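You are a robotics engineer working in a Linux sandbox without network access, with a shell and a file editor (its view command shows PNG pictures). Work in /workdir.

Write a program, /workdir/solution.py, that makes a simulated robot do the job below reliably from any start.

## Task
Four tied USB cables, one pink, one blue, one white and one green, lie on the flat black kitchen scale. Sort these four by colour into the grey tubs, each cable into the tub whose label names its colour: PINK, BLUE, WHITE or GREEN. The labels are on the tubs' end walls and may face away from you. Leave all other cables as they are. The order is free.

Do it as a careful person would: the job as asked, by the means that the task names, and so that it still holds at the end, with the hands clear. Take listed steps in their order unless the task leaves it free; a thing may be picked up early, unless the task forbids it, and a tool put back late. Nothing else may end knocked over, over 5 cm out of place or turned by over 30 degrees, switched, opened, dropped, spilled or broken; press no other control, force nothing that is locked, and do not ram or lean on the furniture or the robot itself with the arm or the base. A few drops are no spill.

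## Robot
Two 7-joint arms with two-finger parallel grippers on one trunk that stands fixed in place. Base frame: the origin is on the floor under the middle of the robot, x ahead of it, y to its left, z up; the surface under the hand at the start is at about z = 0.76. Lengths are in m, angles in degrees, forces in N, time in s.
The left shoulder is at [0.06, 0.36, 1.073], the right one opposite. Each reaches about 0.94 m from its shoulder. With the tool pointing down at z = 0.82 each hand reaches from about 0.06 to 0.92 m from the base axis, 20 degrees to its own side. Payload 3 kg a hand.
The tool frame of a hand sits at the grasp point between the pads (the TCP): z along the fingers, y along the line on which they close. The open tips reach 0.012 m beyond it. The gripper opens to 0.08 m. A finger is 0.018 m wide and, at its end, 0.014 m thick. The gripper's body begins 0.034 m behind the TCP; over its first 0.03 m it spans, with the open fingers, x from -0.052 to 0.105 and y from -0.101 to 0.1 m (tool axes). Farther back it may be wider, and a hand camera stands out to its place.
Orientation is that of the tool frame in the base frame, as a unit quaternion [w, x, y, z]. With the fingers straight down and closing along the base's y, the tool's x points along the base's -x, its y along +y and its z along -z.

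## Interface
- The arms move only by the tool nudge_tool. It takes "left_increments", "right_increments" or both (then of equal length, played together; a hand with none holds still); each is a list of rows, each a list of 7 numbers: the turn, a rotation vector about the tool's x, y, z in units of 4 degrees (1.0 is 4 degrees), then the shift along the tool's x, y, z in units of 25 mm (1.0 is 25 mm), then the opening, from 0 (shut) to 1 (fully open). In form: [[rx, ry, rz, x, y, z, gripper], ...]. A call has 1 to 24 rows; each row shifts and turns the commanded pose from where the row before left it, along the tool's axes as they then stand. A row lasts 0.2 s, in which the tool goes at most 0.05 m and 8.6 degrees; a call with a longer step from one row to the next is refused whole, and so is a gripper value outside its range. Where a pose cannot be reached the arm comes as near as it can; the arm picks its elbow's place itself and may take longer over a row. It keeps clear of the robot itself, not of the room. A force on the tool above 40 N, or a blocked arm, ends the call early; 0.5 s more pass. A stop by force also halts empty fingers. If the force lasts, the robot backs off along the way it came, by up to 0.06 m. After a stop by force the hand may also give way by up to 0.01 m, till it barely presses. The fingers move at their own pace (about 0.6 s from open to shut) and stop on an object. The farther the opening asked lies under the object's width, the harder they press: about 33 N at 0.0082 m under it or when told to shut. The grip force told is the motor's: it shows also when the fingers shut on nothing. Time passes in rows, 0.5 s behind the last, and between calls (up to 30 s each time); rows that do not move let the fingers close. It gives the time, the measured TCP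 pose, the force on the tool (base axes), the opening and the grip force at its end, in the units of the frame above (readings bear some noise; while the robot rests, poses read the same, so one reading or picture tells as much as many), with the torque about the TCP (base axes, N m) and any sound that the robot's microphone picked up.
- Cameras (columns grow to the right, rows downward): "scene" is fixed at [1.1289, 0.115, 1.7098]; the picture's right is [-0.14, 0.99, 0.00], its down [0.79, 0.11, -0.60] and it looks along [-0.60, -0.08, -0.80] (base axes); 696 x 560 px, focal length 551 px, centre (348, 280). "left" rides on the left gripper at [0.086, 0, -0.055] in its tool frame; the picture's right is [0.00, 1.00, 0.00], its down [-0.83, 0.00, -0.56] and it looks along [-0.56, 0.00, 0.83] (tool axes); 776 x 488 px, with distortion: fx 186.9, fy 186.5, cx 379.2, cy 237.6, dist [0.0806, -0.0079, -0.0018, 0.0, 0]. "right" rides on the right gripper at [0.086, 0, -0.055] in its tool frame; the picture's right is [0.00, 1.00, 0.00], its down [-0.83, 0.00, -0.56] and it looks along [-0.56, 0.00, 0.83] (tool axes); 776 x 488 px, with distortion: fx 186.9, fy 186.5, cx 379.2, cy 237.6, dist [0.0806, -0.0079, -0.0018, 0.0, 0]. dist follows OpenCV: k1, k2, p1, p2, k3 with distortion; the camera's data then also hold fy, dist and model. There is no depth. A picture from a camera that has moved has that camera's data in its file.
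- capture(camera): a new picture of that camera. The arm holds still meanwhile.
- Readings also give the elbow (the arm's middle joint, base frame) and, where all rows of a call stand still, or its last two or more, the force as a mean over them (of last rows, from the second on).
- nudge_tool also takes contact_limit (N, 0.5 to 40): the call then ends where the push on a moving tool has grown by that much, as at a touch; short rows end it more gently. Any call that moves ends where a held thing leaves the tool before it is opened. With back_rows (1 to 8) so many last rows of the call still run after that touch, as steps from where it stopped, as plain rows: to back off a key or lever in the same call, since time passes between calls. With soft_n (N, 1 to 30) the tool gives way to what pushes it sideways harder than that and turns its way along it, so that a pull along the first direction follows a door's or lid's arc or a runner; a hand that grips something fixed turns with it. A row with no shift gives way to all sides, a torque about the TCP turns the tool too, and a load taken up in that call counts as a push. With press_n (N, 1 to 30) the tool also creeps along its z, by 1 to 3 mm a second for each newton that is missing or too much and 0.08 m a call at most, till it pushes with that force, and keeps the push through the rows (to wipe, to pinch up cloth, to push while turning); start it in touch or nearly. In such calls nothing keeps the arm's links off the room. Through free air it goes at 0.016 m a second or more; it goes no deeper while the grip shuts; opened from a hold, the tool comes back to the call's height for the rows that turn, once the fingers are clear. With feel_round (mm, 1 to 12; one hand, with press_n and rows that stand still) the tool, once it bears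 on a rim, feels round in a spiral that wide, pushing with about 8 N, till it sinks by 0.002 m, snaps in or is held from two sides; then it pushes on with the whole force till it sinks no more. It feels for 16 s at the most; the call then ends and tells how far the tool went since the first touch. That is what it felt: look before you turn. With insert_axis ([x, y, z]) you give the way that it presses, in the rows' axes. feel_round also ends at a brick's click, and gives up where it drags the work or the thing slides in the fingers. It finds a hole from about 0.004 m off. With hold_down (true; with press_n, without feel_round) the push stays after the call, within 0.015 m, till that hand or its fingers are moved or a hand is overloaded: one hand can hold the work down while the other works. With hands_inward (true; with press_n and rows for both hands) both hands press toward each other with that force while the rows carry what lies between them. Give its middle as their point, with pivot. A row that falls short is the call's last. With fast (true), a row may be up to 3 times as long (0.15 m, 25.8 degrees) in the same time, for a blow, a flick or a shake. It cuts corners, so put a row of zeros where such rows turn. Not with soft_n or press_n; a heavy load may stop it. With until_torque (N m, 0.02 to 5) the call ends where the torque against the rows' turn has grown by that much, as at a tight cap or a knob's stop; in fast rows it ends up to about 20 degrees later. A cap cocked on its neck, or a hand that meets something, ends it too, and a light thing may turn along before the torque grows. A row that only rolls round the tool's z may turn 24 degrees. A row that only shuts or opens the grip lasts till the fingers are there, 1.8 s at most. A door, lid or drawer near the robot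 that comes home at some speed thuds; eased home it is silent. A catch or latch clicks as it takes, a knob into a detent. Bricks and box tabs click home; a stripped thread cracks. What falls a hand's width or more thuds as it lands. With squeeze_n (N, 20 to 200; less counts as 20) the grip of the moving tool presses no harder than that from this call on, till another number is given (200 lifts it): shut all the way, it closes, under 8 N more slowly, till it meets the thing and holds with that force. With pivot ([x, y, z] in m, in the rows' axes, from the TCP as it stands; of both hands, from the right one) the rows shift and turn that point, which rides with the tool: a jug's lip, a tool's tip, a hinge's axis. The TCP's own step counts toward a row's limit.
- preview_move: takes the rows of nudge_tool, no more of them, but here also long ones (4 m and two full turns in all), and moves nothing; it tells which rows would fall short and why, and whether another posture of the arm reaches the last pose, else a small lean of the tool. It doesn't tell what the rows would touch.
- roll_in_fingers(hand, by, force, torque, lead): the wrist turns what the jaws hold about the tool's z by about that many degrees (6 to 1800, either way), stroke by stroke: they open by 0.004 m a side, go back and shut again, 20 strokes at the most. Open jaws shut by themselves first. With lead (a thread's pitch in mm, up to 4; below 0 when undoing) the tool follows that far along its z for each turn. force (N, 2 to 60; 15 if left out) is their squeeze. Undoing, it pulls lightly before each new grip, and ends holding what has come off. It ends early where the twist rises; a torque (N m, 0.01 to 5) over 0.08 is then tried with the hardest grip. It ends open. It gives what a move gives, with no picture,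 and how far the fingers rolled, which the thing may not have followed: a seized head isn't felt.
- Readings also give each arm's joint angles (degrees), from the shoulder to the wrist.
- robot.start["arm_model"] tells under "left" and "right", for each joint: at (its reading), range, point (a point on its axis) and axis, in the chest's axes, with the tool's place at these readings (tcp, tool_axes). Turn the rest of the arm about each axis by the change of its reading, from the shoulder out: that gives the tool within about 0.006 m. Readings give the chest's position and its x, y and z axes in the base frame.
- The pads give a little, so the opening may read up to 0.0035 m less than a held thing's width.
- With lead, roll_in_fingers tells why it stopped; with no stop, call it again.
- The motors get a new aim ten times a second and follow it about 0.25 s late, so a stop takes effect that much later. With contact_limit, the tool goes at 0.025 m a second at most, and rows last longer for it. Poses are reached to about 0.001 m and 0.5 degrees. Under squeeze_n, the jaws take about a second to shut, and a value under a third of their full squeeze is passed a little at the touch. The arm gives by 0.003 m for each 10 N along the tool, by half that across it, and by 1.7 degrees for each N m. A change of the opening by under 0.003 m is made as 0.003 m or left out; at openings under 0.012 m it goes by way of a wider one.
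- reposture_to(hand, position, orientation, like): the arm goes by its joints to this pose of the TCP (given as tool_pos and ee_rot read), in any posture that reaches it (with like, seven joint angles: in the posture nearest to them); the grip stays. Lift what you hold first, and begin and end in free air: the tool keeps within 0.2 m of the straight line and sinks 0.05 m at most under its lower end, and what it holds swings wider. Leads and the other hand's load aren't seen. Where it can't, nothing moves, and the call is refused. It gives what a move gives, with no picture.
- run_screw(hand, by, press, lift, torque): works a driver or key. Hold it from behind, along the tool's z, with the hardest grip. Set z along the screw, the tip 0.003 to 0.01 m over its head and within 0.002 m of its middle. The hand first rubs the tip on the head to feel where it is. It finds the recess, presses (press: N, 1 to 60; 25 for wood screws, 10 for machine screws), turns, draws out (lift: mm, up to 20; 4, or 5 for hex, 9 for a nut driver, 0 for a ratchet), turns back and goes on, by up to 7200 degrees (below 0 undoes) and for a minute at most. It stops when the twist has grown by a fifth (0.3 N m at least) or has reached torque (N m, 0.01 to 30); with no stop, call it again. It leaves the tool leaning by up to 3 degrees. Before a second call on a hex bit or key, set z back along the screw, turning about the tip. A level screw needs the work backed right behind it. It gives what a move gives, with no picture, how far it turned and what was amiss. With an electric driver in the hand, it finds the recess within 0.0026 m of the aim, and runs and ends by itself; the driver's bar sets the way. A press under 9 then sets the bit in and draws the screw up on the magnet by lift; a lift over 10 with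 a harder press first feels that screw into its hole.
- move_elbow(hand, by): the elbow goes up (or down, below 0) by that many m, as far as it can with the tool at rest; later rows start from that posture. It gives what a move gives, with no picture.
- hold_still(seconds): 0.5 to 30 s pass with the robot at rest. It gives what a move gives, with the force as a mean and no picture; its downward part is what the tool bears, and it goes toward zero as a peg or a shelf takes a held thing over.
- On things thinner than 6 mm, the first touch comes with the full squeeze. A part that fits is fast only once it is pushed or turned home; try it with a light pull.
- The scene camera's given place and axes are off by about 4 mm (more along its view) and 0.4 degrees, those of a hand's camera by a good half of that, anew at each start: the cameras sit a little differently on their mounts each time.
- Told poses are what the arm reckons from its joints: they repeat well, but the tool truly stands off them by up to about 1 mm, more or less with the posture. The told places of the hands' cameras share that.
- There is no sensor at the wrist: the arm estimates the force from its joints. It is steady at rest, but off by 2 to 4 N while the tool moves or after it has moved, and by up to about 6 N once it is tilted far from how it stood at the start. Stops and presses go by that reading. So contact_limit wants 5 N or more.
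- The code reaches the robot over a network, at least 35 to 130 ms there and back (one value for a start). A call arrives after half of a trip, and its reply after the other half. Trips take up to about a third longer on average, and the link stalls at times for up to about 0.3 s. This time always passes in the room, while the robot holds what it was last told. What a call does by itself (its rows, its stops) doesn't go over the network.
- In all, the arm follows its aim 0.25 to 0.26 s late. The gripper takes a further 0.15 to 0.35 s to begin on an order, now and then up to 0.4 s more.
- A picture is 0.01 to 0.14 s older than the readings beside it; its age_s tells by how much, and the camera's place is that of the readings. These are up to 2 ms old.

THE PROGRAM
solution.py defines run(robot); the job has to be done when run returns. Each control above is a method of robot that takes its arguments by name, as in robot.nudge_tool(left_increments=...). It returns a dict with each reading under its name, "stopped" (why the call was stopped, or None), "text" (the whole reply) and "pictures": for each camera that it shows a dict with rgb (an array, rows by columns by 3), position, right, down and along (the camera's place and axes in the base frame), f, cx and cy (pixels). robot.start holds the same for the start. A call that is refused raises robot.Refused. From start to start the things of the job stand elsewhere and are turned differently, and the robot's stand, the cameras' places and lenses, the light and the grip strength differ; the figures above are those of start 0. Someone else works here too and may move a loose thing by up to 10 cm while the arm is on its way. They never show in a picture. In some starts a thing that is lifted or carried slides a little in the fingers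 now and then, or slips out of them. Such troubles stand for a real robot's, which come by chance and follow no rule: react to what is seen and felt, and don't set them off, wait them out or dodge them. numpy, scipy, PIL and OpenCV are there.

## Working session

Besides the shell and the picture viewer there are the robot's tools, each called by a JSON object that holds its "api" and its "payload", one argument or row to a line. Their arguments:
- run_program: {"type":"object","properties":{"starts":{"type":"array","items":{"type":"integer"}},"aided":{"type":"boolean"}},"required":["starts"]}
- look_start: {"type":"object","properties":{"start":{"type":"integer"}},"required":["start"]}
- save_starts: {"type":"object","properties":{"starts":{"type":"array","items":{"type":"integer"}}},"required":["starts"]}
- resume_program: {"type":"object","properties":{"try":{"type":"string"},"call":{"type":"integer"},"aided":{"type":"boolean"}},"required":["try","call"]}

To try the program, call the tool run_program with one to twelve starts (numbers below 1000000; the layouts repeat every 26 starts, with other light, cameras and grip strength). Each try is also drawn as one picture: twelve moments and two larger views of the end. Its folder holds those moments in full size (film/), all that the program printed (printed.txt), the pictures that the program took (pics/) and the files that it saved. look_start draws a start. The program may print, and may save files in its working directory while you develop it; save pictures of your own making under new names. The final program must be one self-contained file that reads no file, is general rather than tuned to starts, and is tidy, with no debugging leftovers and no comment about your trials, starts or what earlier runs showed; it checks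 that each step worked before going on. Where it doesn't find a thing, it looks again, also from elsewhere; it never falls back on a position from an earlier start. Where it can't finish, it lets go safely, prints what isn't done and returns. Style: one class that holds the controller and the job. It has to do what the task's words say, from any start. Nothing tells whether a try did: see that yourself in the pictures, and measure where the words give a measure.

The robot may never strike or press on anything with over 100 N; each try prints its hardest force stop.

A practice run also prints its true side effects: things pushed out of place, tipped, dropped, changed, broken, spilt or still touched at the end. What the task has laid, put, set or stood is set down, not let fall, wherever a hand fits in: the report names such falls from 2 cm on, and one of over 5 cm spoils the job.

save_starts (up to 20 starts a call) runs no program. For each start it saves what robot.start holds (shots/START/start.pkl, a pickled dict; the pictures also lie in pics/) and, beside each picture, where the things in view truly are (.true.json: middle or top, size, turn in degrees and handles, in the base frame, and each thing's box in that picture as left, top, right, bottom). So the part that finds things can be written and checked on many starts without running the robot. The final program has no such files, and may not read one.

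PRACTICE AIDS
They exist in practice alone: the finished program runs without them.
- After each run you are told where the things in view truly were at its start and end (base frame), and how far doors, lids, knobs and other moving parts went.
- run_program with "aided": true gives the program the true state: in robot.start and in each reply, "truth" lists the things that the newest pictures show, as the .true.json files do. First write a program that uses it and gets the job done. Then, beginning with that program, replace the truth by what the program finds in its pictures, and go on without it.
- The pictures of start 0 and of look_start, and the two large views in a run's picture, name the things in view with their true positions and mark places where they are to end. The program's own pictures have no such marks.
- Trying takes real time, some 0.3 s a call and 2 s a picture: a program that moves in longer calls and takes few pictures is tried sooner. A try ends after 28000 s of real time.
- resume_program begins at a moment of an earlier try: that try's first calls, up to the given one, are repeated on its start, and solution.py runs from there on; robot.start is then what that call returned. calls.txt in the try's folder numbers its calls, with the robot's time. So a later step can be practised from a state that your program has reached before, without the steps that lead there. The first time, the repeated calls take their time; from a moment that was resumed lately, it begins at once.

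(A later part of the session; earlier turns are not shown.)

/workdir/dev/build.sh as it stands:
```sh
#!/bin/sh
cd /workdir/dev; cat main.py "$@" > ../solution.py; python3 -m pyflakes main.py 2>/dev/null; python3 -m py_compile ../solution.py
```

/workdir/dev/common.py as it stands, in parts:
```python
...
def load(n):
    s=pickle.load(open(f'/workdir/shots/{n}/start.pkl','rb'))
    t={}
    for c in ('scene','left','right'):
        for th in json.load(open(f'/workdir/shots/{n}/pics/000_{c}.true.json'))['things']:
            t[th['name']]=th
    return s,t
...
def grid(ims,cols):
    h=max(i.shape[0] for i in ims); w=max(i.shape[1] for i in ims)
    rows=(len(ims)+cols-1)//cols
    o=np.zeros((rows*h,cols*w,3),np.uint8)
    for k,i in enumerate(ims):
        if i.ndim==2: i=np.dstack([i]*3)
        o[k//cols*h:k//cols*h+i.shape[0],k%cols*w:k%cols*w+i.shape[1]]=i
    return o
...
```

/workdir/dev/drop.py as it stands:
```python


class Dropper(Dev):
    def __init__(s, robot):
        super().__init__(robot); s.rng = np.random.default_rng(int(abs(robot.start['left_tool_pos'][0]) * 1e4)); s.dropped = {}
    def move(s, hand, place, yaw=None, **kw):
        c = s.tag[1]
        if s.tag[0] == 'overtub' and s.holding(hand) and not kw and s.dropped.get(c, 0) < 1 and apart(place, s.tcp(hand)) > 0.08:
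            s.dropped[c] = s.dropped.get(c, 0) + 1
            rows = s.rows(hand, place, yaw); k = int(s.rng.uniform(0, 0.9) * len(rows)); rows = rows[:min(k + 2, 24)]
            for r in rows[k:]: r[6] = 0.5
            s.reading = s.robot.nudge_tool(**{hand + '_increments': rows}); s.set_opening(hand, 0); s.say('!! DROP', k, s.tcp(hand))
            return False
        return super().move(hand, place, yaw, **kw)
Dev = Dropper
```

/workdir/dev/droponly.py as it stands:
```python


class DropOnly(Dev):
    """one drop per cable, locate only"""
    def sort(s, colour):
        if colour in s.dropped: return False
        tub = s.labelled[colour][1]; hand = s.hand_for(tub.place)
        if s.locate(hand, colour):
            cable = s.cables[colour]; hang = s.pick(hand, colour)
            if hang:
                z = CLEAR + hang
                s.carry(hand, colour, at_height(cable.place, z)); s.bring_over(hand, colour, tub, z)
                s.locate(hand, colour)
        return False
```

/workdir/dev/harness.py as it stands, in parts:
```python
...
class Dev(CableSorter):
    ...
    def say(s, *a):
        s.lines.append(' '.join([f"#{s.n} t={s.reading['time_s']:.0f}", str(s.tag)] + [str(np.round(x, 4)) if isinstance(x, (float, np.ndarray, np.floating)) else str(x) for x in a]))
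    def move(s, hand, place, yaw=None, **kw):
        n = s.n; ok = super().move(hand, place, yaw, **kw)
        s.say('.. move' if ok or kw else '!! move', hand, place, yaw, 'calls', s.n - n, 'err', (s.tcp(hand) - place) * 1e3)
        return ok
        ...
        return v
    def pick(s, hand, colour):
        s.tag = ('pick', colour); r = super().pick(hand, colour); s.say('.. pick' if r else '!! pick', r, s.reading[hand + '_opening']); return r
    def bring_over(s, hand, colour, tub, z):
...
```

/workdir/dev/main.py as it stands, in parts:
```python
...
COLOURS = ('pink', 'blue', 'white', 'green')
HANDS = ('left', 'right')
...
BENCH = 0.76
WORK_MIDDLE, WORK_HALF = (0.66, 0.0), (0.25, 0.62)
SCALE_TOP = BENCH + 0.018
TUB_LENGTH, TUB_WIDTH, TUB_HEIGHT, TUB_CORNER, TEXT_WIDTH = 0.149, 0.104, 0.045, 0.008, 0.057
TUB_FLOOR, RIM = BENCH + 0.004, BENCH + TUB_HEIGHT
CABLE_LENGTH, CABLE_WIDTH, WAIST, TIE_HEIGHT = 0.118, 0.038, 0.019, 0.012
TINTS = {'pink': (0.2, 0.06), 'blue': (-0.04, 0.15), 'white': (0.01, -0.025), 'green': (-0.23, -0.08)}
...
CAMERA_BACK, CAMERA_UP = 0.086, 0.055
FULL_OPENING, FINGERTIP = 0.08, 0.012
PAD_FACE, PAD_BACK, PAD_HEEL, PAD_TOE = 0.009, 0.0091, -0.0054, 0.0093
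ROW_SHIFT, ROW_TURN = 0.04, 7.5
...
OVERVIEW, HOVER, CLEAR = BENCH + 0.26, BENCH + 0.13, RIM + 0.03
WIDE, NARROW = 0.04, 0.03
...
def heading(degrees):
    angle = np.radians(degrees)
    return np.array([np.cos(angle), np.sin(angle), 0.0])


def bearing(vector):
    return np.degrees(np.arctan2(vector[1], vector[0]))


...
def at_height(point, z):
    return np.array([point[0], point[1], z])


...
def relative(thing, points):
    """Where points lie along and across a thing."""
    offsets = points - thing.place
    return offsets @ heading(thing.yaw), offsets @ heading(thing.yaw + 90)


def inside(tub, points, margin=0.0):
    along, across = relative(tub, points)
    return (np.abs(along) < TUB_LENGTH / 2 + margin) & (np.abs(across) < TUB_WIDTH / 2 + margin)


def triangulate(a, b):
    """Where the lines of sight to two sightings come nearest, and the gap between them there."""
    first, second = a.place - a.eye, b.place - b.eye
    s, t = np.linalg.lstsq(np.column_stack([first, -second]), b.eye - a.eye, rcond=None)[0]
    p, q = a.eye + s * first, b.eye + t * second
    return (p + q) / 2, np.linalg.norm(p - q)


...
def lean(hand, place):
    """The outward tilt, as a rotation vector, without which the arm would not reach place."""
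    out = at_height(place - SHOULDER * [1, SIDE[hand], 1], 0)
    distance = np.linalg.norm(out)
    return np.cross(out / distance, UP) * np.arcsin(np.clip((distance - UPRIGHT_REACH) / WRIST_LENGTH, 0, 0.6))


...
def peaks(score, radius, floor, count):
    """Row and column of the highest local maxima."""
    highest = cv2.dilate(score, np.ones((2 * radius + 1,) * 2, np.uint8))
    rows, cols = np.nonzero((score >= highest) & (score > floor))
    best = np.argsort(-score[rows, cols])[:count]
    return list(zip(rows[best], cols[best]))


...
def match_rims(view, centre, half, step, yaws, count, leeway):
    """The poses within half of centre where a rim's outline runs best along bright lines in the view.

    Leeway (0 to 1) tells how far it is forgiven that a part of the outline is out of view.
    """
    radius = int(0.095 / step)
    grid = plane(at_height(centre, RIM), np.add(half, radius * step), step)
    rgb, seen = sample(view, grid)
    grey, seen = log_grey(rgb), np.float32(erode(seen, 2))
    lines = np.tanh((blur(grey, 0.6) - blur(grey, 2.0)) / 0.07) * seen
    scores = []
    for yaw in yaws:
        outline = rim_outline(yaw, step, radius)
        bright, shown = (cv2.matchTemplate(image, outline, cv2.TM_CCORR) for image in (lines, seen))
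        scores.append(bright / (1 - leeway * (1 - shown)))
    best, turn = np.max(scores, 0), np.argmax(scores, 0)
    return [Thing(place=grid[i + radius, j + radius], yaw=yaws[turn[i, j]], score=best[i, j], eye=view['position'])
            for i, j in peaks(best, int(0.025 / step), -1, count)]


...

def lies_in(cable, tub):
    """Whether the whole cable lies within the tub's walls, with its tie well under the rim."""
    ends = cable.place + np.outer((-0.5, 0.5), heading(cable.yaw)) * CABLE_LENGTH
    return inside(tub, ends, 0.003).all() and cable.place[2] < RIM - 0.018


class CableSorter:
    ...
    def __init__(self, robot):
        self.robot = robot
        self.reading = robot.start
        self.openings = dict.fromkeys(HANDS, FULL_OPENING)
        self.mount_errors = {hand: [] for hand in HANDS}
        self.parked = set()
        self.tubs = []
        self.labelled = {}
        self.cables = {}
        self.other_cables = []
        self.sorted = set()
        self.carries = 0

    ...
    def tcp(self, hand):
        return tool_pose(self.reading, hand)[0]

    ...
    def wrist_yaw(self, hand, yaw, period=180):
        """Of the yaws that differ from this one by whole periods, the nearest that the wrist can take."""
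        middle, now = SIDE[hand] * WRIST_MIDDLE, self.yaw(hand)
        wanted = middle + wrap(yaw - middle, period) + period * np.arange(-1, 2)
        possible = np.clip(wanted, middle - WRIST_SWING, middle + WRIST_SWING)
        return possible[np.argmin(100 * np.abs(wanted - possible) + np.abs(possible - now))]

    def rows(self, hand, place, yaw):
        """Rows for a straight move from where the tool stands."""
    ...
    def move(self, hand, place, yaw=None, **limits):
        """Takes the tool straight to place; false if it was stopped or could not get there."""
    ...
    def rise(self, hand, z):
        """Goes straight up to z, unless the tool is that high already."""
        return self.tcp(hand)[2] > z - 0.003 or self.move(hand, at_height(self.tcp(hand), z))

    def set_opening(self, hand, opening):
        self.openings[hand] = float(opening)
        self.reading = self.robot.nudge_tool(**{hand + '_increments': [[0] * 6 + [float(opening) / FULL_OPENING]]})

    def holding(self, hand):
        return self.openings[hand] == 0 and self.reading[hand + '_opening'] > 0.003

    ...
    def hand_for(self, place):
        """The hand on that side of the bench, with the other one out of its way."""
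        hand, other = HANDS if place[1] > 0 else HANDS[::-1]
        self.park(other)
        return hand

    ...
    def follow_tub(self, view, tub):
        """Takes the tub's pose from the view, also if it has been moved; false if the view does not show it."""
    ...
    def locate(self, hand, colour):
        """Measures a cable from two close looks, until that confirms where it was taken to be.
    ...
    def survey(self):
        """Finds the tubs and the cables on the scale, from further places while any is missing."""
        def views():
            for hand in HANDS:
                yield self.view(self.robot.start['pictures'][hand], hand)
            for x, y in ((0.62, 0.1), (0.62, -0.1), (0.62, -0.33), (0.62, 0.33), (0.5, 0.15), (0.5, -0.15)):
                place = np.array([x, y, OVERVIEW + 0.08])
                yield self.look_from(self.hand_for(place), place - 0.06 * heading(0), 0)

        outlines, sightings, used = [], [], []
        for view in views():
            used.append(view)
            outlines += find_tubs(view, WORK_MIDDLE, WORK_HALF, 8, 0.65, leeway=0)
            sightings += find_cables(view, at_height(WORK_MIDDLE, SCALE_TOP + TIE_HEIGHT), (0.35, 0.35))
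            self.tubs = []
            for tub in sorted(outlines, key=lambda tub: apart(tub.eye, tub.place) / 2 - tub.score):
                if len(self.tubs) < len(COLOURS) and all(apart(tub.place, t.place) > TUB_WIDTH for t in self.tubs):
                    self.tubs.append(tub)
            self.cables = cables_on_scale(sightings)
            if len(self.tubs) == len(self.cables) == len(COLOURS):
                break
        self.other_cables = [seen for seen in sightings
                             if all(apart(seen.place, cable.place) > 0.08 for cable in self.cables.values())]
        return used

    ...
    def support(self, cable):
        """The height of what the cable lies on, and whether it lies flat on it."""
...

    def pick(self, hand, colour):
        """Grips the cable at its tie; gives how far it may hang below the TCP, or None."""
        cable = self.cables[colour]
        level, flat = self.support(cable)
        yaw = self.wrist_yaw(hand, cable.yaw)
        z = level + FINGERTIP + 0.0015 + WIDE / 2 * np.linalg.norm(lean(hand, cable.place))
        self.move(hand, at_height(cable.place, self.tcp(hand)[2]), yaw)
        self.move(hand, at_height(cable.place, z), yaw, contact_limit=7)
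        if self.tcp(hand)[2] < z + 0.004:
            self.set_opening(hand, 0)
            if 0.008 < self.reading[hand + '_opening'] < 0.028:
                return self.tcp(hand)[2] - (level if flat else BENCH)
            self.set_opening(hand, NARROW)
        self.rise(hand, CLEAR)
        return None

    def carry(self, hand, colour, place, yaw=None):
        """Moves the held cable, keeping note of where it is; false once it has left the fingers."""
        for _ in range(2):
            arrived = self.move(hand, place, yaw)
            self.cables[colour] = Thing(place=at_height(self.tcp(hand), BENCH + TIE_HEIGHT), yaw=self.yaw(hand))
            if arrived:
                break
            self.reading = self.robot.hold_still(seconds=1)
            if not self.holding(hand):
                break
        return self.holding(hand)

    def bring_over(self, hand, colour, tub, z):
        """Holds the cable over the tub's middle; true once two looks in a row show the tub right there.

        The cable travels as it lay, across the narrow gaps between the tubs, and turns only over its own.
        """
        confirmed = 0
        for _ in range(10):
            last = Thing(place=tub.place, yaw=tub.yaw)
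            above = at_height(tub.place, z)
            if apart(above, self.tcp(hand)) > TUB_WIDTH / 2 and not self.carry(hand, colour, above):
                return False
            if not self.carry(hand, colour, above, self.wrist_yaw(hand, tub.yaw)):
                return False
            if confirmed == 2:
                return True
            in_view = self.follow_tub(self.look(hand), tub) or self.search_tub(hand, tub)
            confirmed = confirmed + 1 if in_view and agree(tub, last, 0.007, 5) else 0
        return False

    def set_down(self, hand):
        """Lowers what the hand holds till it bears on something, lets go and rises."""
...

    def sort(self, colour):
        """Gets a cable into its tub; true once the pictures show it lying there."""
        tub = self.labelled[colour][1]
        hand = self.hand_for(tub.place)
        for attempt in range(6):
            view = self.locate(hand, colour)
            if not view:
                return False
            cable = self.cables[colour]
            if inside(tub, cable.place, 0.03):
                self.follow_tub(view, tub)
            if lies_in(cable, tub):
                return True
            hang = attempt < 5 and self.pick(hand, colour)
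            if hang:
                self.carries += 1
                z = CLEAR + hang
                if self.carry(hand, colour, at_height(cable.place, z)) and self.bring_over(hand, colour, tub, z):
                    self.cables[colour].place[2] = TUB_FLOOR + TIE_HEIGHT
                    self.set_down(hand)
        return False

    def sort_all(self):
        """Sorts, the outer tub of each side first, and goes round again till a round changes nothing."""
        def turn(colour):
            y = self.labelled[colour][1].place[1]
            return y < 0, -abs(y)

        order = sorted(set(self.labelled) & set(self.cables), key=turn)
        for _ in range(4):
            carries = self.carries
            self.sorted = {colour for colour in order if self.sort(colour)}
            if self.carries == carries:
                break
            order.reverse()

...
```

```bash
cd /workdir/dev; rm droponly.py; python3 - <<'E'
s=open('drop.py').read()
s=s.replace("rows = s.rows(hand, place, yaw);","rows = s.rows(hand, place, s.yaw(hand) if yaw is None else yaw);")
open('drop.py','w').write(s)

s=open('main.py').read()
s=s.replace('''def triangulate(a, b):''','''def meets_wall(tubs, place, yaw, length, width):
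    """Whether a tub's wall runs through a level rectangle around place."""
    along, across = np.mgrid[-0.5:0.5:15j, -0.5:0.5:15j][..., None]
    points = place + along * length * heading(yaw) + across * width * heading(yaw + 90)
    return any(inside(tub, points, 0.001).any() and not inside(tub, points, -0.003).all() for tub in tubs)


def triangulate(a, b):''')
s=s.replace('''FULL_OPENING, FINGERTIP = 0.08, 0.012
''','''FULL_OPENING, FINGERTIP, FINGER_WIDTH, FINGER_THICKNESS, FINGER_FLARE = 0.08, 0.012, 0.018, 0.014, 0.27
''')
old=s[s.index('    def pick('):s.index('    def carry(')]
new='''    def find_grip(self, cable, level):
        """A place at or near the tie and an opening with which the fingers keep off all walls, or None."""
        under_rim = RIM - level
        for shift, opening in itertools.product((0, 0.006, -0.006, 0.012, -0.012), (WIDE, NARROW)):
            place = cable.place + shift * heading(cable.yaw)
            span = opening + 2 * (FINGER_THICKNESS + FINGER_FLARE * under_rim)
            if under_rim < 0.002 or not meets_wall(self.tubs, place, cable.yaw, FINGER_WIDTH + 0.004, span):
                return place, opening
        return None

    def pick(self, hand, colour):
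        """Grips the cable at its tie; gives how far it may hang below the TCP, or None."""
        cable = self.cables[colour]
        level, flat = self.support(cable)
        grip = self.find_grip(cable, level)
        if not grip:
            return None
        place, self.openings[hand] = grip
        yaw = self.wrist_yaw(hand, cable.yaw)
        z = level + FINGERTIP + 0.0015 + WIDE / 2 * np.linalg.norm(lean(hand, place))
        self.move(hand, at_height(place, self.tcp(hand)[2]), yaw)
        self.move(hand, at_height(place, z), yaw, contact_limit=7)
        if self.tcp(hand)[2] < z + 0.004:
            self.set_opening(hand, 0)
            if 0.008 < self.reading[hand + '_opening'] < 0.028:
                return self.tcp(hand)[2] - (level if flat else BENCH)
            self.set_opening(hand, NARROW)
        self.rise(hand, CLEAR)
        return None

'''
s=s.replace(old,new)
old=s[s.index('    def sort(self'):s.index('    def sort_all(')]
new='''    def deliver(self, hand, colour, tub, z):
        """Lifts the gripped cable to z and lays it in the tub, or back in its place if the tub is not found."""
        source, yaw = at_height(self.tcp(hand), z), self.yaw(hand)
        if self.carry(hand, colour, source) and not self.bring_over(hand, colour, tub, z) and self.holding(hand):
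            self.carry(hand, colour, source, yaw)
        if self.holding(hand):
            self.cables[colour].place[2] = TUB_FLOOR + TIE_HEIGHT
            self.set_down(hand)

    def sort(self, colour):
        """Gets a cable into its tub; true once the pictures show it lying there."""
        tub = self.labelled[colour][1]
        hand = self.hand_for(tub.place)
        for attempt in range(3):
            view = self.locate(hand, colour)
            if not view:
                return False
            cable = self.cables[colour]
            for near in self.tubs:
                if inside(near, cable.place, 0.05):
                    self.follow_tub(view, near)
            if lies_in(cable, tub):
                return True
            hang = attempt < 2 and self.pick(hand, colour)
            if hang:
                self.carries += 1
                self.deliver(hand, colour, tub, CLEAR + hang)
        return False

'''
s=s.replace(old,new)
open('main.py','w').write(s)

s=open('harness.py').read()
s=s.replace('''    def pick(s, hand, colour):
        s.tag = ('pick', colour); r = super().pick(hand, colour); s.say('.. pick' if r else '!! pick', r, s.reading[hand + '_opening']); return r''',
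'''    def pick(s, hand, colour):
        s.tag = ('pick', colour); n = s.n; r = super().pick(hand, colour); s.say('.. pick' if r else '!! pick', r, s.reading[hand + '_opening'], 'calls', s.n - n); return r''')
open('harness.py','w').write(s)
E
./build.sh harness.py drop.py
```

```text
(no output)
```

{"api": "run_program", "payload": {
  "starts": [0,1,2,3],
  "aided": true
}}

```text
start 0: the program ran to its end; ended at 236 s after 193 calls; force stops 0; side effects: none; picture: runs/010_start0/film.png
truly, at the start (base frame, m): pink tied USB cable middle [0.545, 0.001, 0.786], turned -90.0 degrees; tub marked PINK middle [0.652, 0.415, 0.782], turned 59.0 degrees; blue tied USB cable middle [0.6, 0.0, 0.785], turned -90.0 degrees; tub marked BLUE middle [0.65, 0.234, 0.782], turned 176.0 degrees; white tied USB cable middle [0.656, 0.001, 0.785], turned -90.0 degrees; tub marked WHITE middle [0.665, -0.202, 0.782], turned -106.0 degrees; green tied USB cable middle [0.711, 0.0, 0.785], turned -90.0 degrees; tub marked GREEN middle [0.617, -0.366, 0.782], turned 5.0 degrees; kitchen scale tare button middle [0.544, -0.055, 0.779], slid to -0.0 (shut 0.0, open 0.002); kitchen scale middle [0.63, 0.0, 0.769], turned -90.0 degrees; copper wool tip cleaner middle [0.82, 0.193, 0.776], turned -90.0 degrees; holder jaw middle [0.854, 0.267, 0.776], slid to -0.0 (shut 0.0, open 0.03); circuit board holder middle [0.855, 0.267, 0.769], turned -112.0 degrees; lamp shade middle [1.025, 0.288, 0.984], turned to -0.0 degrees (shut -25.0, open 35.0); rosin dish middle [0.862, 0.323, 0.763], turned -90.0 degrees
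truly, at the end (base frame, m): pink tied USB cable middle [0.653, 0.416, 0.783], turned -32.0 degrees; tub marked PINK middle [0.652, 0.415, 0.782], turned 59.0 degrees; blue tied USB cable middle [0.648, 0.248, 0.771], turned -94.0 degrees; tub marked BLUE middle [0.651, 0.236, 0.782], turned 176.0 degrees; white tied USB cable middle [0.662, -0.204, 0.771], turned -17.0 degrees; tub marked WHITE middle [0.665, -0.202, 0.782], turned -106.0 degrees; green tied USB cable middle [0.725, -0.112, 0.767], turned -160.0 degrees; tub marked GREEN middle [0.547, -0.331, 0.782], turned 5.0 degrees
truly, parts that move: kitchen scale tare button slides from 0 (shut) to 2 (open) mm: -0 at the start, -0 to -0 on the way, -0 at the end; holder jaw slides from 0 (shut) to 30 (open) mm: -0 at the start, -0 to -0 on the way, -0 at the end; lamp shade turns from -25 (shut) to 35 (open) degrees: -0 at the start, -0 to -0 on the way, -0 at the end; straight tweezers leaf turns from 0 (shut) to 3 (open) degrees: -0 at the start, -0 to -0 on the way, -0 at the end
Not done: the pink cable is not seen lying in its tub.
Not done: the green cable is not seen lying in its tub.
#3 t=9 ('label', '') !! moved tub marked GREEN [0.617, -0.366, 0.782] 5.0 [0.576, -0.346, 0.782] 5.0
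#3 t=9 ('label', '') !! tub tub marked GREEN True 0.0331 0.0
#7 t=18 ('label', '') !! moved tub marked GREEN [0.576, -0.346, 0.782] 5.0 [0.547, -0.331, 0.782] 5.0
#7 t=18 ('label', '') !! label green 0.8726 [ 0.606 -0.36   0.805] [0.547, -0.331, 0.782]
#17 t=32 ('overtub', 'pink') !! DROP 4 [0.6047 0.2265 0.8472]
#18 t=33 ('overtub', 'pink') !! over False 0 0.0 (array([-0.2261, -0.0578,  0.0613]), 1)
#28 t=39 ('locate', 'pink') !! locate True 5 [0.5438 0.18   0.7838] -70 ([0.543, 0.18, 0.779], -68.0, 90)
#54 t=71 ('locate', 'pink') !! search False [0.6523 0.4158 0.776 ]
#54 t=71 ('locate', 'pink') !! locate False 7 [0.6523 0.4158 0.776 ] -32 ([0.653, 0.416, 0.783], -32.0, 90)
#65 t=86 ('overtub', 'blue') !! DROP 2 [0.6346 0.1564 0.8483]
#66 t=88 ('overtub', 'blue') !! over False 0 0.0 (array([-0.157 , -0.0325,  0.0629]), 0)
#72 t=93 ('locate', 'blue') !! locate True 3 [0.6261 0.1226 0.7732] -165 ([0.625, 0.125, 0.767], -165.0, 0)
#101 t=136 ('overtub', 'green') !! DROP 1 [ 0.6806 -0.108   0.8489]
#102 t=137 ('overtub', 'green') !! over False 0 0.0 (array([-0.1076, -0.031 ,  0.0641]), 0)
#108 t=142 ('locate', 'green') !! locate True 3 [ 0.7238 -0.1142  0.7732] -159 ([0.725, -0.112, 0.767], -160.0, 0)
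#108 t=142 ('locate', 'green') !! tub tub marked WHITE False 0.0022 0.0
#111 t=147 ('pick', 'green') !! pick None 0.04 calls 3
#115 t=149 ('locate', 'green') !! tub tub marked WHITE False 0.0022 0.0
#125 t=161 ('overtub', 'white') !! DROP 0 [ 0.6588 -0.0663  0.8485]
#126 t=162 ('overtub', 'white') !! over False 0 0.0 (array([-0.0671,  0.0032,  0.0637]), 0)
#136 t=169 ('locate', 'white') !! locate True 5 [ 0.6584 -0.0303  0.7909] -94 ([0.657, -0.028, 0.785], -94.0, 0)
#161 t=198 ('locate', 'green') !! tub tub marked WHITE False 0.0022 0.0
#164 t=203 ('pick', 'green') !! pick None 0.0397 calls 3
#168 t=205 ('locate', 'green') !! tub tub marked WHITE False 0.0022 0.0
#171 t=210 ('pick', 'green') !! pick None 0.0397 calls 3
#175 t=212 ('locate', 'green') !! tub tub marked WHITE False 0.0022 0.0
#193 t=235 ('locate', 'pink') !! search False [0.6523 0.4158 0.776 ]
#193 t=235 ('locate', 'pink') !! locate False 7 [0.6523 0.4158 0.776 ] -32 ([0.653, 0.416, 0.783], -32.0, 90)
calls 193 pics 62 t 235.3

start 1: the program ran to its end; ended at 192 s after 173 calls; force stops 0; side effects: none; picture: runs/010_start1/film.png
truly, at the start (base frame, m): pink tied USB cable middle [0.545, 0.001, 0.786], turned -90.0 degrees; tub marked PINK middle [0.625, 0.365, 0.782], turned 14.0 degrees; blue tied USB cable middle [0.6, 0.0, 0.785], turned -90.0 degrees; tub marked BLUE middle [0.657, 0.181, 0.782], turned 8.0 degrees; white tied USB cable middle [0.656, 0.001, 0.785], turned -90.0 degrees; tub marked WHITE middle [0.65, -0.18, 0.782], turned -90.0 degrees; green tied USB cable middle [0.715, -0.011, 0.785], turned -82.0 degrees; tub marked GREEN middle [0.689, -0.352, 0.782], turned 115.0 degrees; kitchen scale middle [0.63, 0.0, 0.769], turned -90.0 degrees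; copper wool tip cleaner middle [0.82, 0.193, 0.776], turned -90.0 degrees; kitchen scale tare button middle [0.544, -0.055, 0.779], slid to -0.0 (shut 0.0, open 0.002); green wide USB plug middle [0.791, 0.045, 0.763], turned 114.0 degrees; holder jaw middle [0.854, 0.268, 0.776], slid to -0.0 (shut 0.0, open 0.03); circuit board holder middle [0.855, 0.267, 0.769], turned -112.0 degrees; rosin dish middle [0.861, 0.323, 0.763], turned -90.0 degrees; green small USB plug middle [0.787, -0.034, 0.764], turned -122.0 degrees
truly, at the end (base frame, m): pink tied USB cable middle [0.576, 0.131, 0.777], turned -91.0 degrees; tub marked PINK middle [0.625, 0.365, 0.782], turned 14.0 degrees; blue tied USB cable middle [0.659, 0.182, 0.771], turned -82.0 degrees; tub marked BLUE middle [0.657, 0.181, 0.782], turned 8.0 degrees; white tied USB cable middle [0.649, -0.179, 0.771], turned 177.0 degrees; tub marked WHITE middle [0.65, -0.18, 0.782], turned -90.0 degrees; green tied USB cable middle [0.688, -0.349, 0.771], turned -152.0 degrees; tub marked GREEN middle [0.689, -0.352, 0.782], turned 115.0 degrees
truly, parts that move: kitchen scale tare button slides from 0 (shut) to 2 (open) mm: -0 at the start, -0 to -0 on the way, -0 at the end; holder jaw slides from 0 (shut) to 30 (open) mm: -0 at the start, -0 to -0 on the way, -0 at the end; soldering station switch turns from -12 (shut) to 12 (open) degrees: -12 at the start, -12 to -12 on the way, -12 at the end; soldering heat dial turns from 0 (shut) to 270 (open) degrees: 0 at the start, 0 to 0 on the way, 0 at the end
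Not done: the pink cable is not seen lying in its tub.
#11 t=20 ('overtub', 'pink') !! DROP 2 [0.5782 0.1462 0.8479]
#12 t=21 ('overtub', 'pink') !! over False 0 0.0 (array([-0.1449, -0.0348,  0.0618]), 1)
#20 t=26 ('locate', 'pink') !! locate True 4 [0.5793 0.1297 0.7828] -91 ([0.576, 0.131, 0.777], -91.0, 10)
#20 t=26 ('pick', 'pink') !! pick None 0.0399 calls 0
#34 t=40 ('overtub', 'blue') !! DROP 3 [0.6563 0.1798 0.8485]
#35 t=42 ('overtub', 'blue') !! over False 0 0.0 (array([-0.1797, -0.0562,  0.0638]), 0)
#45 t=48 ('locate', 'blue') !! locate True 5 [0.656  0.1542 0.7969] -123 ([0.657, 0.153, 0.792], -123.0, 156)
#74 t=86 ('overtub', 'green') !! DROP 5 [ 0.6948 -0.2757  0.8483]
#75 t=88 ('overtub', 'green') !! over False 0 0.0 (array([-0.2594, -0.0583,  0.0617]), 0)
#85 t=95 ('locate', 'green') !! locate True 5 [ 0.7017 -0.2462  0.818 ] -80 ([0.699, -0.245, 0.812], -82.0, 0)
#85 t=95 ('locate', 'green') !! tub tub marked GREEN False 0.001 0.0
#92 t=104 ('overtub', 'green') !! tub tub marked GREEN False 0.001 0.0
#96 t=108 ('overtub', 'green') !! tub tub marked GREEN False 0.0002 0.0
#99 t=112 ('overtub', 'green') !! over True 4 0.0189 (array([-0.025 , -0.0099, -0.0619]), 1)
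#116 t=134 ('overtub', 'white') !! DROP 2 [ 0.6524 -0.144   0.8487]
#117 t=135 ('overtub', 'white') !! over False 0 0.0 (array([-0.1446, -0.0061,  0.0642]), 0)
#127 t=142 ('locate', 'white') !! locate True 5 [ 0.6477 -0.081   0.8058] -89 ([0.646, -0.08, 0.799], -89.0, 15)
#127 t=142 ('locate', 'white') !! tub tub marked WHITE False 0.0 -1.0
#163 t=182 ('pick', 'pink') !! pick None 0.0403 calls 0
#167 t=185 ('pick', 'pink') !! pick None 0.0403 calls 0
calls 173 pics 55 t 192.3

start 2: the program ran to its end; ended at 224 s after 217 calls; force stops 0; side effects: none; picture: runs/010_start2/film.png
truly, at the start (base frame, m): pink tied USB cable middle [0.545, 0.001, 0.786], turned -90.0 degrees; tub marked PINK middle [0.678, 0.369, 0.782], turned 55.0 degrees; blue tied USB cable middle [0.6, 0.0, 0.785], turned -90.0 degrees; tub marked BLUE middle [0.65, 0.18, 0.782], turned -90.0 degrees; white tied USB cable middle [0.656, 0.001, 0.785], turned -90.0 degrees; tub marked WHITE middle [0.65, -0.18, 0.782], turned -90.0 degrees; green tied USB cable middle [0.711, 0.0, 0.785], turned -90.0 degrees; tub marked GREEN middle [0.636, -0.342, 0.782], turned -104.0 degrees; kitchen scale tare button middle [0.544, -0.055, 0.779], slid to -0.0 (shut 0.0, open 0.002); kitchen scale middle [0.63, 0.0, 0.769], turned -90.0 degrees
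truly, at the end (base frame, m): pink tied USB cable middle [0.655, 0.277, 0.812], turned -91.0 degrees; tub marked PINK middle [0.678, 0.369, 0.782], turned 55.0 degrees; blue tied USB cable middle [0.646, 0.183, 0.82], turned -90.0 degrees; tub marked BLUE middle [0.65, 0.18, 0.782], turned -90.0 degrees; white tied USB cable middle [0.65, -0.178, 0.771], turned 177.0 degrees; tub marked WHITE middle [0.65, -0.179, 0.782], turned -90.0 degrees; green tied USB cable middle [0.637, -0.34, 0.771], turned 168.0 degrees; tub marked GREEN middle [0.636, -0.342, 0.782], turned -104.0 degrees
truly, parts that move: kitchen scale tare button slides from 0 (shut) to 2 (open) mm: -0 at the start, -0 to -0 on the way, -0 at the end; holder jaw slides from 0 (shut) to 30 (open) mm: -0 at the start, -0 to -0 on the way, -0 at the end; soldering station switch turns from -12 (shut) to 12 (open) degrees: -12 at the start, -12 to -12 on the way, -12 at the end
Not done: the pink cable is not seen lying in its tub.
Not done: the blue cable is not seen lying in its tub.
#11 t=21 ('overtub', 'pink') !! DROP 6 [0.6529 0.2942 0.8503]
#12 t=23 ('overtub', 'pink') !! over False 0 0.0 (array([-0.2927, -0.1096,  0.0637]), 1)
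#34 t=37 ('locate', 'pink') !! locate False 11 [0.6598 0.2626 0.772 ] -90 ([0.655, 0.277, 0.812], -91.0, 0)
#44 t=50 ('overtub', 'blue') !! DROP 4 [0.649  0.1796 0.8484]
#45 t=51 ('overtub', 'blue') !! over False 0 0.0 (array([-0.1807, -0.0449,  0.0635]), 0)
#69 t=67 ('locate', 'blue') !! locate False 12 [0.6502 0.1672 0.772 ] -90 ([0.646, 0.183, 0.82], -90.0, 8)
#81 t=86 ('overtub', 'green') !! DROP 6 [ 0.6443 -0.3036  0.8495]
#82 t=87 ('overtub', 'green') !! over False 0 0.0 (array([-0.3031, -0.0692,  0.0642]), 0)
#94 t=96 ('locate', 'green') !! locate True 6 [ 0.6552 -0.2568  0.8172] -87 ([0.653, -0.256, 0.812], -87.0, 0)
#94 t=96 ('locate', 'green') !! tub tub marked GREEN False 0.002 1.0
#101 t=106 ('overtub', 'green') !! tub tub marked GREEN False 0.002 1.0
#105 t=113 ('overtub', 'green') !! tub tub marked GREEN False 0.0012 1.0
#108 t=116 ('overtub', 'green') !! over True 4 0.0191 (array([-0.0256,  0.0063, -0.0621]), 1)
#125 t=142 ('overtub', 'white') !! DROP 1 [ 0.6529 -0.108   0.8485]
#126 t=143 ('overtub', 'white') !! over False 0 0.0 (array([-0.1091, -0.0022,  0.0633]), 0)
#136 t=149 ('locate', 'white') !! locate True 5 [ 0.6278 -0.0781  0.8049] -103 ([0.625, -0.077, 0.799], -103.0, 14)
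#136 t=149 ('locate', 'white') !! tub tub marked WHITE False 0.0011 0.0
#143 t=160 ('overtub', 'white') !! tub tub marked WHITE False 0.0011 0.0
#147 t=163 ('overtub', 'white') !! tub tub marked WHITE False 0.0012 0.0
#150 t=166 ('overtub', 'white') !! over True 4 0.0183 (array([-0.0275, -0.    , -0.0776]), 14)
#191 t=205 ('locate', 'blue') !! locate False 12 [0.65   0.1667 0.772 ] -89 ([0.646, 0.183, 0.82], -90.0, 8)
#215 t=220 ('locate', 'pink') !! locate False 12 [0.6603 0.2633 0.772 ] -91 ([0.655, 0.277, 0.812], -91.0, 0)
calls 217 pics 82 t 224.1

start 3: the program ran to its end; ended at 220 s after 186 calls; force stops 0; side effects: none; picture: runs/010_start3/film.png
truly, at the start (base frame, m): pink tied USB cable middle [0.545, -0.049, 0.786], turned -90.0 degrees; tub marked PINK middle [0.642, 0.305, 0.782], turned -72.0 degrees; blue tied USB cable middle [0.6, -0.05, 0.785], turned -90.0 degrees; tub marked BLUE middle [0.654, 0.152, 0.782], turned 97.0 degrees; white tied USB cable middle [0.656, -0.049, 0.785], turned -90.0 degrees; tub marked WHITE middle [0.682, -0.24, 0.782], turned -80.0 degrees; green tied USB cable middle [0.711, -0.05, 0.785], turned -90.0 degrees; tub marked GREEN middle [0.65, -0.38, 0.782], turned -90.0 degrees; copper wool tip cleaner middle [0.82, 0.143, 0.776], turned -90.0 degrees; kitchen scale tare button middle [0.544, -0.105, 0.779], slid to -0.0 (shut 0.0, open 0.002); holder jaw middle [0.854, 0.217, 0.776], slid to -0.0 (shut 0.0, open 0.03); circuit board holder middle [0.855, 0.217, 0.769], turned -112.0 degrees; rosin dish middle [0.861, 0.273, 0.763], turned -90.0 degrees; kitchen scale middle [0.63, -0.05, 0.769], turned -90.0 degrees; lamp shade middle [1.025, 0.238, 0.984], turned to -0.0 degrees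 (shut -25.0, open 35.0); green wide USB plug middle [0.791, -0.005, 0.763], turned 114.0 degrees
truly, at the end (base frame, m): pink tied USB cable middle [0.643, 0.301, 0.771], turned 17.0 degrees; tub marked PINK middle [0.642, 0.306, 0.782], turned -72.0 degrees; blue tied USB cable middle [0.653, 0.154, 0.771], turned -173.0 degrees; tub marked BLUE middle [0.654, 0.152, 0.782], turned 97.0 degrees; white tied USB cable middle [0.683, -0.238, 0.771], turned -171.0 degrees; tub marked WHITE middle [0.682, -0.241, 0.782], turned -80.0 degrees; green tied USB cable middle [0.649, -0.379, 0.771], turned -178.0 degrees; tub marked GREEN middle [0.65, -0.38, 0.782], turned -90.0 degrees; kitchen scale tare button middle [0.544, -0.105, 0.779], slid to -0.0 (shut 0.0, open 0.002)
truly, parts that move: kitchen scale tare button slides from 0 (shut) to 2 (open) mm: -0 at the start, -0 to -0 on the way, -0 at the end; holder jaw slides from 0 (shut) to 30 (open) mm: -0 at the start, -0 to -0 on the way, -0 at the end; lamp shade turns from -25 (shut) to 35 (open) degrees: -0 at the start, -0 to -0 on the way, -0 at the end
Done: each of the four cables lies in its tub.
#11 t=21 ('overtub', 'pink') !! DROP 7 [0.6344 0.2684 0.8499]
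#12 t=23 ('overtub', 'pink') !! over False 0 0.0 (array([-0.3168, -0.0918,  0.0636]), 1)
#28 t=33 ('locate', 'pink') !! locate True 8 [0.6239 0.2249 0.8156] -81 ([0.621, 0.226, 0.812], -82.0, 0)
#28 t=33 ('locate', 'pink') !! tub tub marked BLUE False 0.0 1.0
#28 t=33 ('locate', 'pink') !! tub tub marked PINK False 0.0022 0.0
#35 t=44 ('overtub', 'pink') !! tub tub marked PINK False 0.0022 0.0
#39 t=50 ('overtub', 'pink') !! tub tub marked PINK False 0.0013 0.0
#42 t=54 ('overtub', 'pink') !! over True 4 0.0186 (array([-0.0214, -0.0102, -0.0665]), 0)
#59 t=77 ('overtub', 'blue') !! DROP 1 [0.6285 0.0501 0.8485]
#60 t=79 ('overtub', 'blue') !! over False 0 0.0 (array([-0.0996, -0.0295,  0.0637]), 0)
#70 t=87 ('locate', 'blue') !! locate True 5 [0.6218 0.0204 0.7906] -89 ([0.619, 0.021, 0.785], -90.0, 0)
#99 t=128 ('overtub', 'green') !! DROP 2 [ 0.6824 -0.1951  0.8486]
#100 t=130 ('overtub', 'green') !! over False 0 0.0 (array([-0.1454, -0.0284,  0.0631]), 0)
#110 t=136 ('locate', 'green') !! locate True 5 [ 0.693  -0.2404  0.7951] -109 ([0.693, -0.238, 0.791], -110.0, 24)
#138 t=172 ('overtub', 'white') !! DROP 0 [ 0.6671 -0.1258  0.8488]
#139 t=173 ('overtub', 'white') !! over False 0 0.0 (array([-0.0769,  0.012 ,  0.0635]), 0)
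#149 t=179 ('locate', 'white') !! locate True 5 [ 0.663  -0.0897  0.7908] -92 ([0.661, -0.088, 0.785], -92.0, 0)
calls 186 pics 57 t 219.8
```

```bash
cd /workdir/dev; python3 - <<'E'
s=open('main.py').read()
s=s.replace('''SCALE_TOP = BENCH + 0.018
''','''SCALE_LENGTH, SCALE_WIDTH, SCALE_TOP = 0.22, 0.17, BENCH + 0.018
''')
s=s.replace("CABLE_LENGTH, CABLE_WIDTH, WAIST, TIE_HEIGHT = 0.118, 0.038, 0.019, 0.012","CABLE_LENGTH, WAIST, TIE_HEIGHT = 0.118, 0.019, 0.012")
old=s[s.index('def inside('):s.index('def triangulate(')]
new='''def inside(box, points, margin=0.0):
    """Which points lie within the outline of a box: a tub or the scale."""
    along, across = relative(box, points)
    return (np.abs(along) < box.length / 2 + margin) & (np.abs(across) < box.width / 2 + margin)


def meets_edge(box, place, yaw, length, width):
    """Whether the edge of a box runs through a level rectangle around place."""
    along, across = np.mgrid[-0.5:0.5:11j, -0.5:0.5:11j][..., None]
    points = place + along * length * heading(yaw) + across * width * heading(yaw + 90)
    return inside(box, points, 0.001).any() and not inside(box, points, -0.003).all()


'''
s=s.replace(old,new)
s=s.replace('''    return [Thing(place=grid[i + radius, j + radius], yaw=yaws[turn[i, j]], score=best[i, j], eye=view['position'])
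            for i, j in peaks(best, int(0.025 / step), -1, count)]''','''    return [Thing(place=grid[i + radius, j + radius], yaw=yaws[turn[i, j]], length=TUB_LENGTH, width=TUB_WIDTH,
                  score=best[i, j], eye=view['position']) for i, j in peaks(best, int(0.025 / step), -1, count)]''')
s=s.replace('''def lies_in(cable, tub):''','''def scale_under(cables):
    """The scale, as the row of cables on it shows it: they lie across it, from end to end."""
    middle = np.mean([cable.place for cable in cables], 0)
    across = bearing(sum(heading(2 * cable.yaw) for cable in cables)) / 2
    return Thing(place=at_height(middle, SCALE_TOP), yaw=across + 90, length=SCALE_LENGTH, width=SCALE_WIDTH)


def lies_in(cable, tub):''')
s=s.replace('''        self.tubs = []
        self.labelled = {}
''','''        self.scale = None
        self.tubs = []
        self.labelled = {}
''')
s=s.replace('''        self.other_cables = [seen for seen in sightings
''','''        if self.cables:
            self.scale = scale_under(self.cables.values())
        self.other_cables = [seen for seen in sightings
''')
s=s.replace("Thing(place=at_height(self.tcp(hand), BENCH + TIE_HEIGHT), yaw=self.yaw(hand))","Thing(place=at_height(self.tcp(hand), RIM), yaw=self.yaw(hand))")
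old=s[s.index('    def find_grip('):s.index('    def carry(')]
new='''    def has_room(self, place, yaw, level, opening):
        """Whether fingers that reach down to level keep off the tubs' walls and the scale's edge."""
        for box in self.tubs + [self.scale]:
            depth = box.place[2] - level
            span = opening + 2 * (FINGER_THICKNESS + FINGER_FLARE * depth)
            if depth > 0.003 and meets_edge(box, place, yaw, FINGER_WIDTH + 0.004, span):
                return False
        return True

    def pick(self, hand, colour):
        """Grips the cable at or next to its tie; gives how far it may hang below the TCP, or None."""
        cable = self.cables[colour]
        level, flat = self.support(cable)
        places = cable.place + np.outer((0, 0.006, -0.006, 0.012, -0.012), heading(cable.yaw))
        grips = [(place, opening) for place in places for opening in (WIDE, NARROW)
                 if self.has_room(place, cable.yaw, level, opening)]
        if not grips:
            return None
        place, self.openings[hand] = grips[0]
        yaw = self.wrist_yaw(hand, cable.yaw)
        z = level + FINGERTIP + 0.0015 + WIDE / 2 * np.linalg.norm(lean(hand, place))
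        self.move(hand, at_height(place, self.tcp(hand)[2]), yaw)
        self.move(hand, at_height(place, z), yaw, contact_limit=7)
        if self.tcp(hand)[2] < z + 0.004:
            self.set_opening(hand, 0)
            if 0.008 < self.reading[hand + '_opening'] < 0.028:
                return self.tcp(hand)[2] - (level if flat else BENCH)
            self.set_opening(hand, NARROW)
        self.rise(hand, CLEAR)
        return None

    def room_nearby(self, cable):
        """The nearest place to which a cable can slide and where the fingers get around it, or None."""
        def touched(place):
            return np.array([meets_edge(box, place, cable.yaw, CABLE_LENGTH - 0.01, WAIST)
                             for box in self.tubs + [self.scale]])

        level = self.support(cable)[0]
        for distance, turn in itertools.product(np.arange(0.015, 0.13, 0.01), range(0, 360, 10)):
            way = cable.place + np.outer(np.linspace(0, distance, 8), heading(cable.yaw + turn))
            if (abs(relative(self.scale, way[-1])[0]) < SCALE_LENGTH / 2
                    and self.has_room(way[-1], cable.yaw, level, WIDE + 0.006)
                    and all((touched(place) <= touched(cable.place)).all() for place in way)):
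                return way[-1]
        return None

    def slide_free(self, hand, colour):
        """Slides a cable that lies too near to a wall or an edge away from it, with the shut fingers on its tie."""
        cable = self.cables[colour]
        goal = self.room_nearby(cable)
        yaws = [yaw for yaw in (cable.yaw + 90, cable.yaw) if self.has_room(cable.place, yaw, cable.place[2], 0)]
        if goal is None or not yaws:
            return
        self.openings[hand] = 0
        yaw, z = self.wrist_yaw(hand, yaws[0]), cable.place[2] + FINGERTIP
        self.move(hand, at_height(cable.place, self.tcp(hand)[2]), yaw)
        self.move(hand, at_height(cable.place, z - 0.006), yaw, contact_limit=5)
        if self.tcp(hand)[2] < z + 0.006:
            self.move(hand, at_height(goal, self.tcp(hand)[2]), yaw, press_n=6)
            cable.place = at_height(self.tcp(hand), cable.place[2])
        self.rise(hand, CLEAR)

'''
s=s.replace(old,new)
s=s.replace('''            hang = attempt < 2 and self.pick(hand, colour)
            if hang:
                self.carries += 1
                self.deliver(hand, colour, tub, CLEAR + hang)
        return False
''','''            if attempt == 3:
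                break
            hang = self.pick(hand, colour)
            if hang:
                self.carries += 1
                self.deliver(hand, colour, tub, CLEAR + hang)
            else:
                self.slide_free(hand, colour)
        return False
''').replace("for attempt in range(3):\n            view = self.locate","for attempt in range(4):\n            view = self.locate")
open('main.py','w').write(s)

s=open('harness.py').read()
s=s.replace('''    def bring_over(s''','''    def room_nearby(s, cable):
        g = super().room_nearby(cable); s.say('!! room', cable.place, round(cable.yaw), g); return g
    def slide_free(s, hand, colour):
        s.tag = ('slide', colour); super().slide_free(hand, colour)
    def bring_over(s''')
s=s.replace("'err', (s.tcp(hand) - place) * 1e3)","'err', (s.tcp(hand) - place) * 1e3, s.reading[hand + '_contact_force'])")
open('harness.py','w').write(s)
E
cat > mkres.py <<'E'
"""usage: mkres.py run call colour  -> solution.py that resumes with the state taken from that try's log"""
import sys,pickle,subprocess
run,call,colour=sys.argv[1],int(sys.argv[2]),sys.argv[3]
L=pickle.load(open(f'/workdir/runs/{run}/log.pkl','rb')); e=[e for e in L if e['n']<=call+1][-1]
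T={k:v for k,v in e['truth'].items() if 'tub' in k or k=='kitchen scale' or k==colour+' tied USB cable'}
open('res.py','w').write(f'''

def res_run(s):
    T={T!r}
    for c in COLOURS:
        x=T['tub marked '+c.upper()]; t=Thing(place=at_height(x['centre'],RIM),yaw=x['yaw']+90,length=TUB_LENGTH,width=TUB_WIDTH); s.tubs.append(t); s.labelled[c]=1,t
    s.scale=Thing(place=at_height(T['kitchen scale']['centre'],SCALE_TOP),yaw=0,length=SCALE_LENGTH,width=SCALE_WIDTH)
    x=T['{colour} tied USB cable']; s.cables['{colour}']=Thing(place=at_height(x['centre'],RIM),yaw=x['yaw']); s.T.update(T)
    s.parked={{h for h in HANDS if s.tcp(h)[2]>1}}
    print('sorted', s.sort('{colour}'))
Dev.run=res_run
''')
subprocess.run(['./build.sh','harness.py','res.py'])
E
head -24 ../runs/010_start1/calls.txt | cut -c1-150 | tail -12; python3 mkres.py 010_start1 19 pink
```

```text
13 22.2 s nudge_tool
14 22.3 s capture
15 23.6 s nudge_tool
16 23.6 s capture
17 24.9 s nudge_tool
18 25.0 s capture
19 26.1 s nudge_tool
20 26.1 s capture
21 27.4 s nudge_tool
22 27.4 s capture
23 28.5 s nudge_tool
24 28.6 s capture
```

{"api": "resume_program", "payload": {
  "try": "010_start1",
  "call": 19,
  "aided": true
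}}

```text
start 1: the program ran to its end; ended at 66 s after 37 calls; force stops 0; side effects: none; picture: runs/011_start1/film.png
truly, at the start (base frame, m): pink tied USB cable middle [0.545, 0.001, 0.786], turned -90.0 degrees; tub marked PINK middle [0.625, 0.365, 0.782], turned 14.0 degrees; blue tied USB cable middle [0.6, 0.0, 0.785], turned -90.0 degrees; tub marked BLUE middle [0.657, 0.181, 0.782], turned 8.0 degrees; white tied USB cable middle [0.656, 0.001, 0.785], turned -90.0 degrees; tub marked WHITE middle [0.65, -0.18, 0.782], turned -90.0 degrees; green tied USB cable middle [0.715, -0.011, 0.785], turned -82.0 degrees; tub marked GREEN middle [0.689, -0.352, 0.782], turned 115.0 degrees; kitchen scale middle [0.63, 0.0, 0.769], turned -90.0 degrees; copper wool tip cleaner middle [0.82, 0.193, 0.776], turned -90.0 degrees; kitchen scale tare button middle [0.544, -0.055, 0.779], slid to -0.0 (shut 0.0, open 0.002); green wide USB plug middle [0.791, 0.045, 0.763], turned 114.0 degrees; holder jaw middle [0.854, 0.268, 0.776], slid to -0.0 (shut 0.0, open 0.03); circuit board holder middle [0.855, 0.267, 0.769], turned -112.0 degrees; rosin dish middle [0.861, 0.323, 0.763], turned -90.0 degrees; green small USB plug middle [0.787, -0.034, 0.764], turned -122.0 degrees
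truly, at the end (base frame, m): pink tied USB cable middle [0.622, 0.366, 0.771], turned -76.0 degrees; tub marked PINK middle [0.625, 0.365, 0.782], turned 14.0 degrees; blue tied USB cable middle [0.6, 0.001, 0.785], turned -90.0 degrees; tub marked BLUE middle [0.657, 0.181, 0.782], turned 8.0 degrees; white tied USB cable middle [0.656, 0.001, 0.785], turned -90.0 degrees; tub marked WHITE middle [0.65, -0.18, 0.782], turned -90.0 degrees; green tied USB cable middle [0.715, -0.01, 0.785], turned -82.0 degrees; tub marked GREEN middle [0.689, -0.352, 0.782], turned 115.0 degrees; rosin dish middle [0.861, 0.323, 0.763], turned -90.0 degrees; holder jaw middle [0.854, 0.268, 0.776], slid to -0.0 (shut 0.0, open 0.03); circuit board holder middle [0.855, 0.267, 0.769], turned -112.0 degrees; copper wool tip cleaner middle [0.82, 0.193, 0.776], turned -90.0 degrees; copper wire spool middle [0.909, 0.414, 0.775], turned -90.0 degrees; paste pot lid middle [0.951, 0.316, 0.784], turned -90.0 degrees; green paste pot middle [0.951, 0.316, 0.773], turned -90.0 degrees; green solder spool middle [0.943, 0.26, 0.775], turned -110.0 degrees
truly, parts that move: kitchen scale tare button slides from 0 (shut) to 2 (open) mm: -0 at the start, -0 to -0 on the way, -0 at the end; holder jaw slides from 0 (shut) to 30 (open) mm: -0 at the start, -0 to -0 on the way, -0 at the end
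sorted True
#8 t=31 ('locate', 'pink') !! locate True 4 [0.5794 0.1293 0.7816] -91 ([0.576, 0.131, 0.777], -91.0, 10)
#8 t=31 ('locate', 'pink') !! tub tub marked BLUE False 0.0 0.0
#8 t=31 ('pick', 'pink') !! pick None 0.0399 calls 0
#8 t=31 ('slide', 'pink') !! room [0.5794 0.1293 0.7816] -91 [0.558  0.1421 0.7816]
#20 t=46 ('locate', 'pink') !! locate True 4 [0.5597 0.1423 0.7715] -89 ([0.556, 0.144, 0.767], -88.0, 0)
#20 t=46 ('locate', 'pink') !! tub tub marked BLUE False 0.0 0.0
calls 37 pics 12 t 65.8
```

```bash
cd /workdir/dev; sed -n '17p;63p;111p' ../runs/008_start3/calls.txt; sed -n '107p' ../runs/010_start0/calls.txt; python3 mkres.py 008_start3 17 pink
```

```text
17 28.5 s nudge_tool
63 73.3 s nudge_tool
111 125.6 s nudge_tool
107 142.1 s nudge_tool
```

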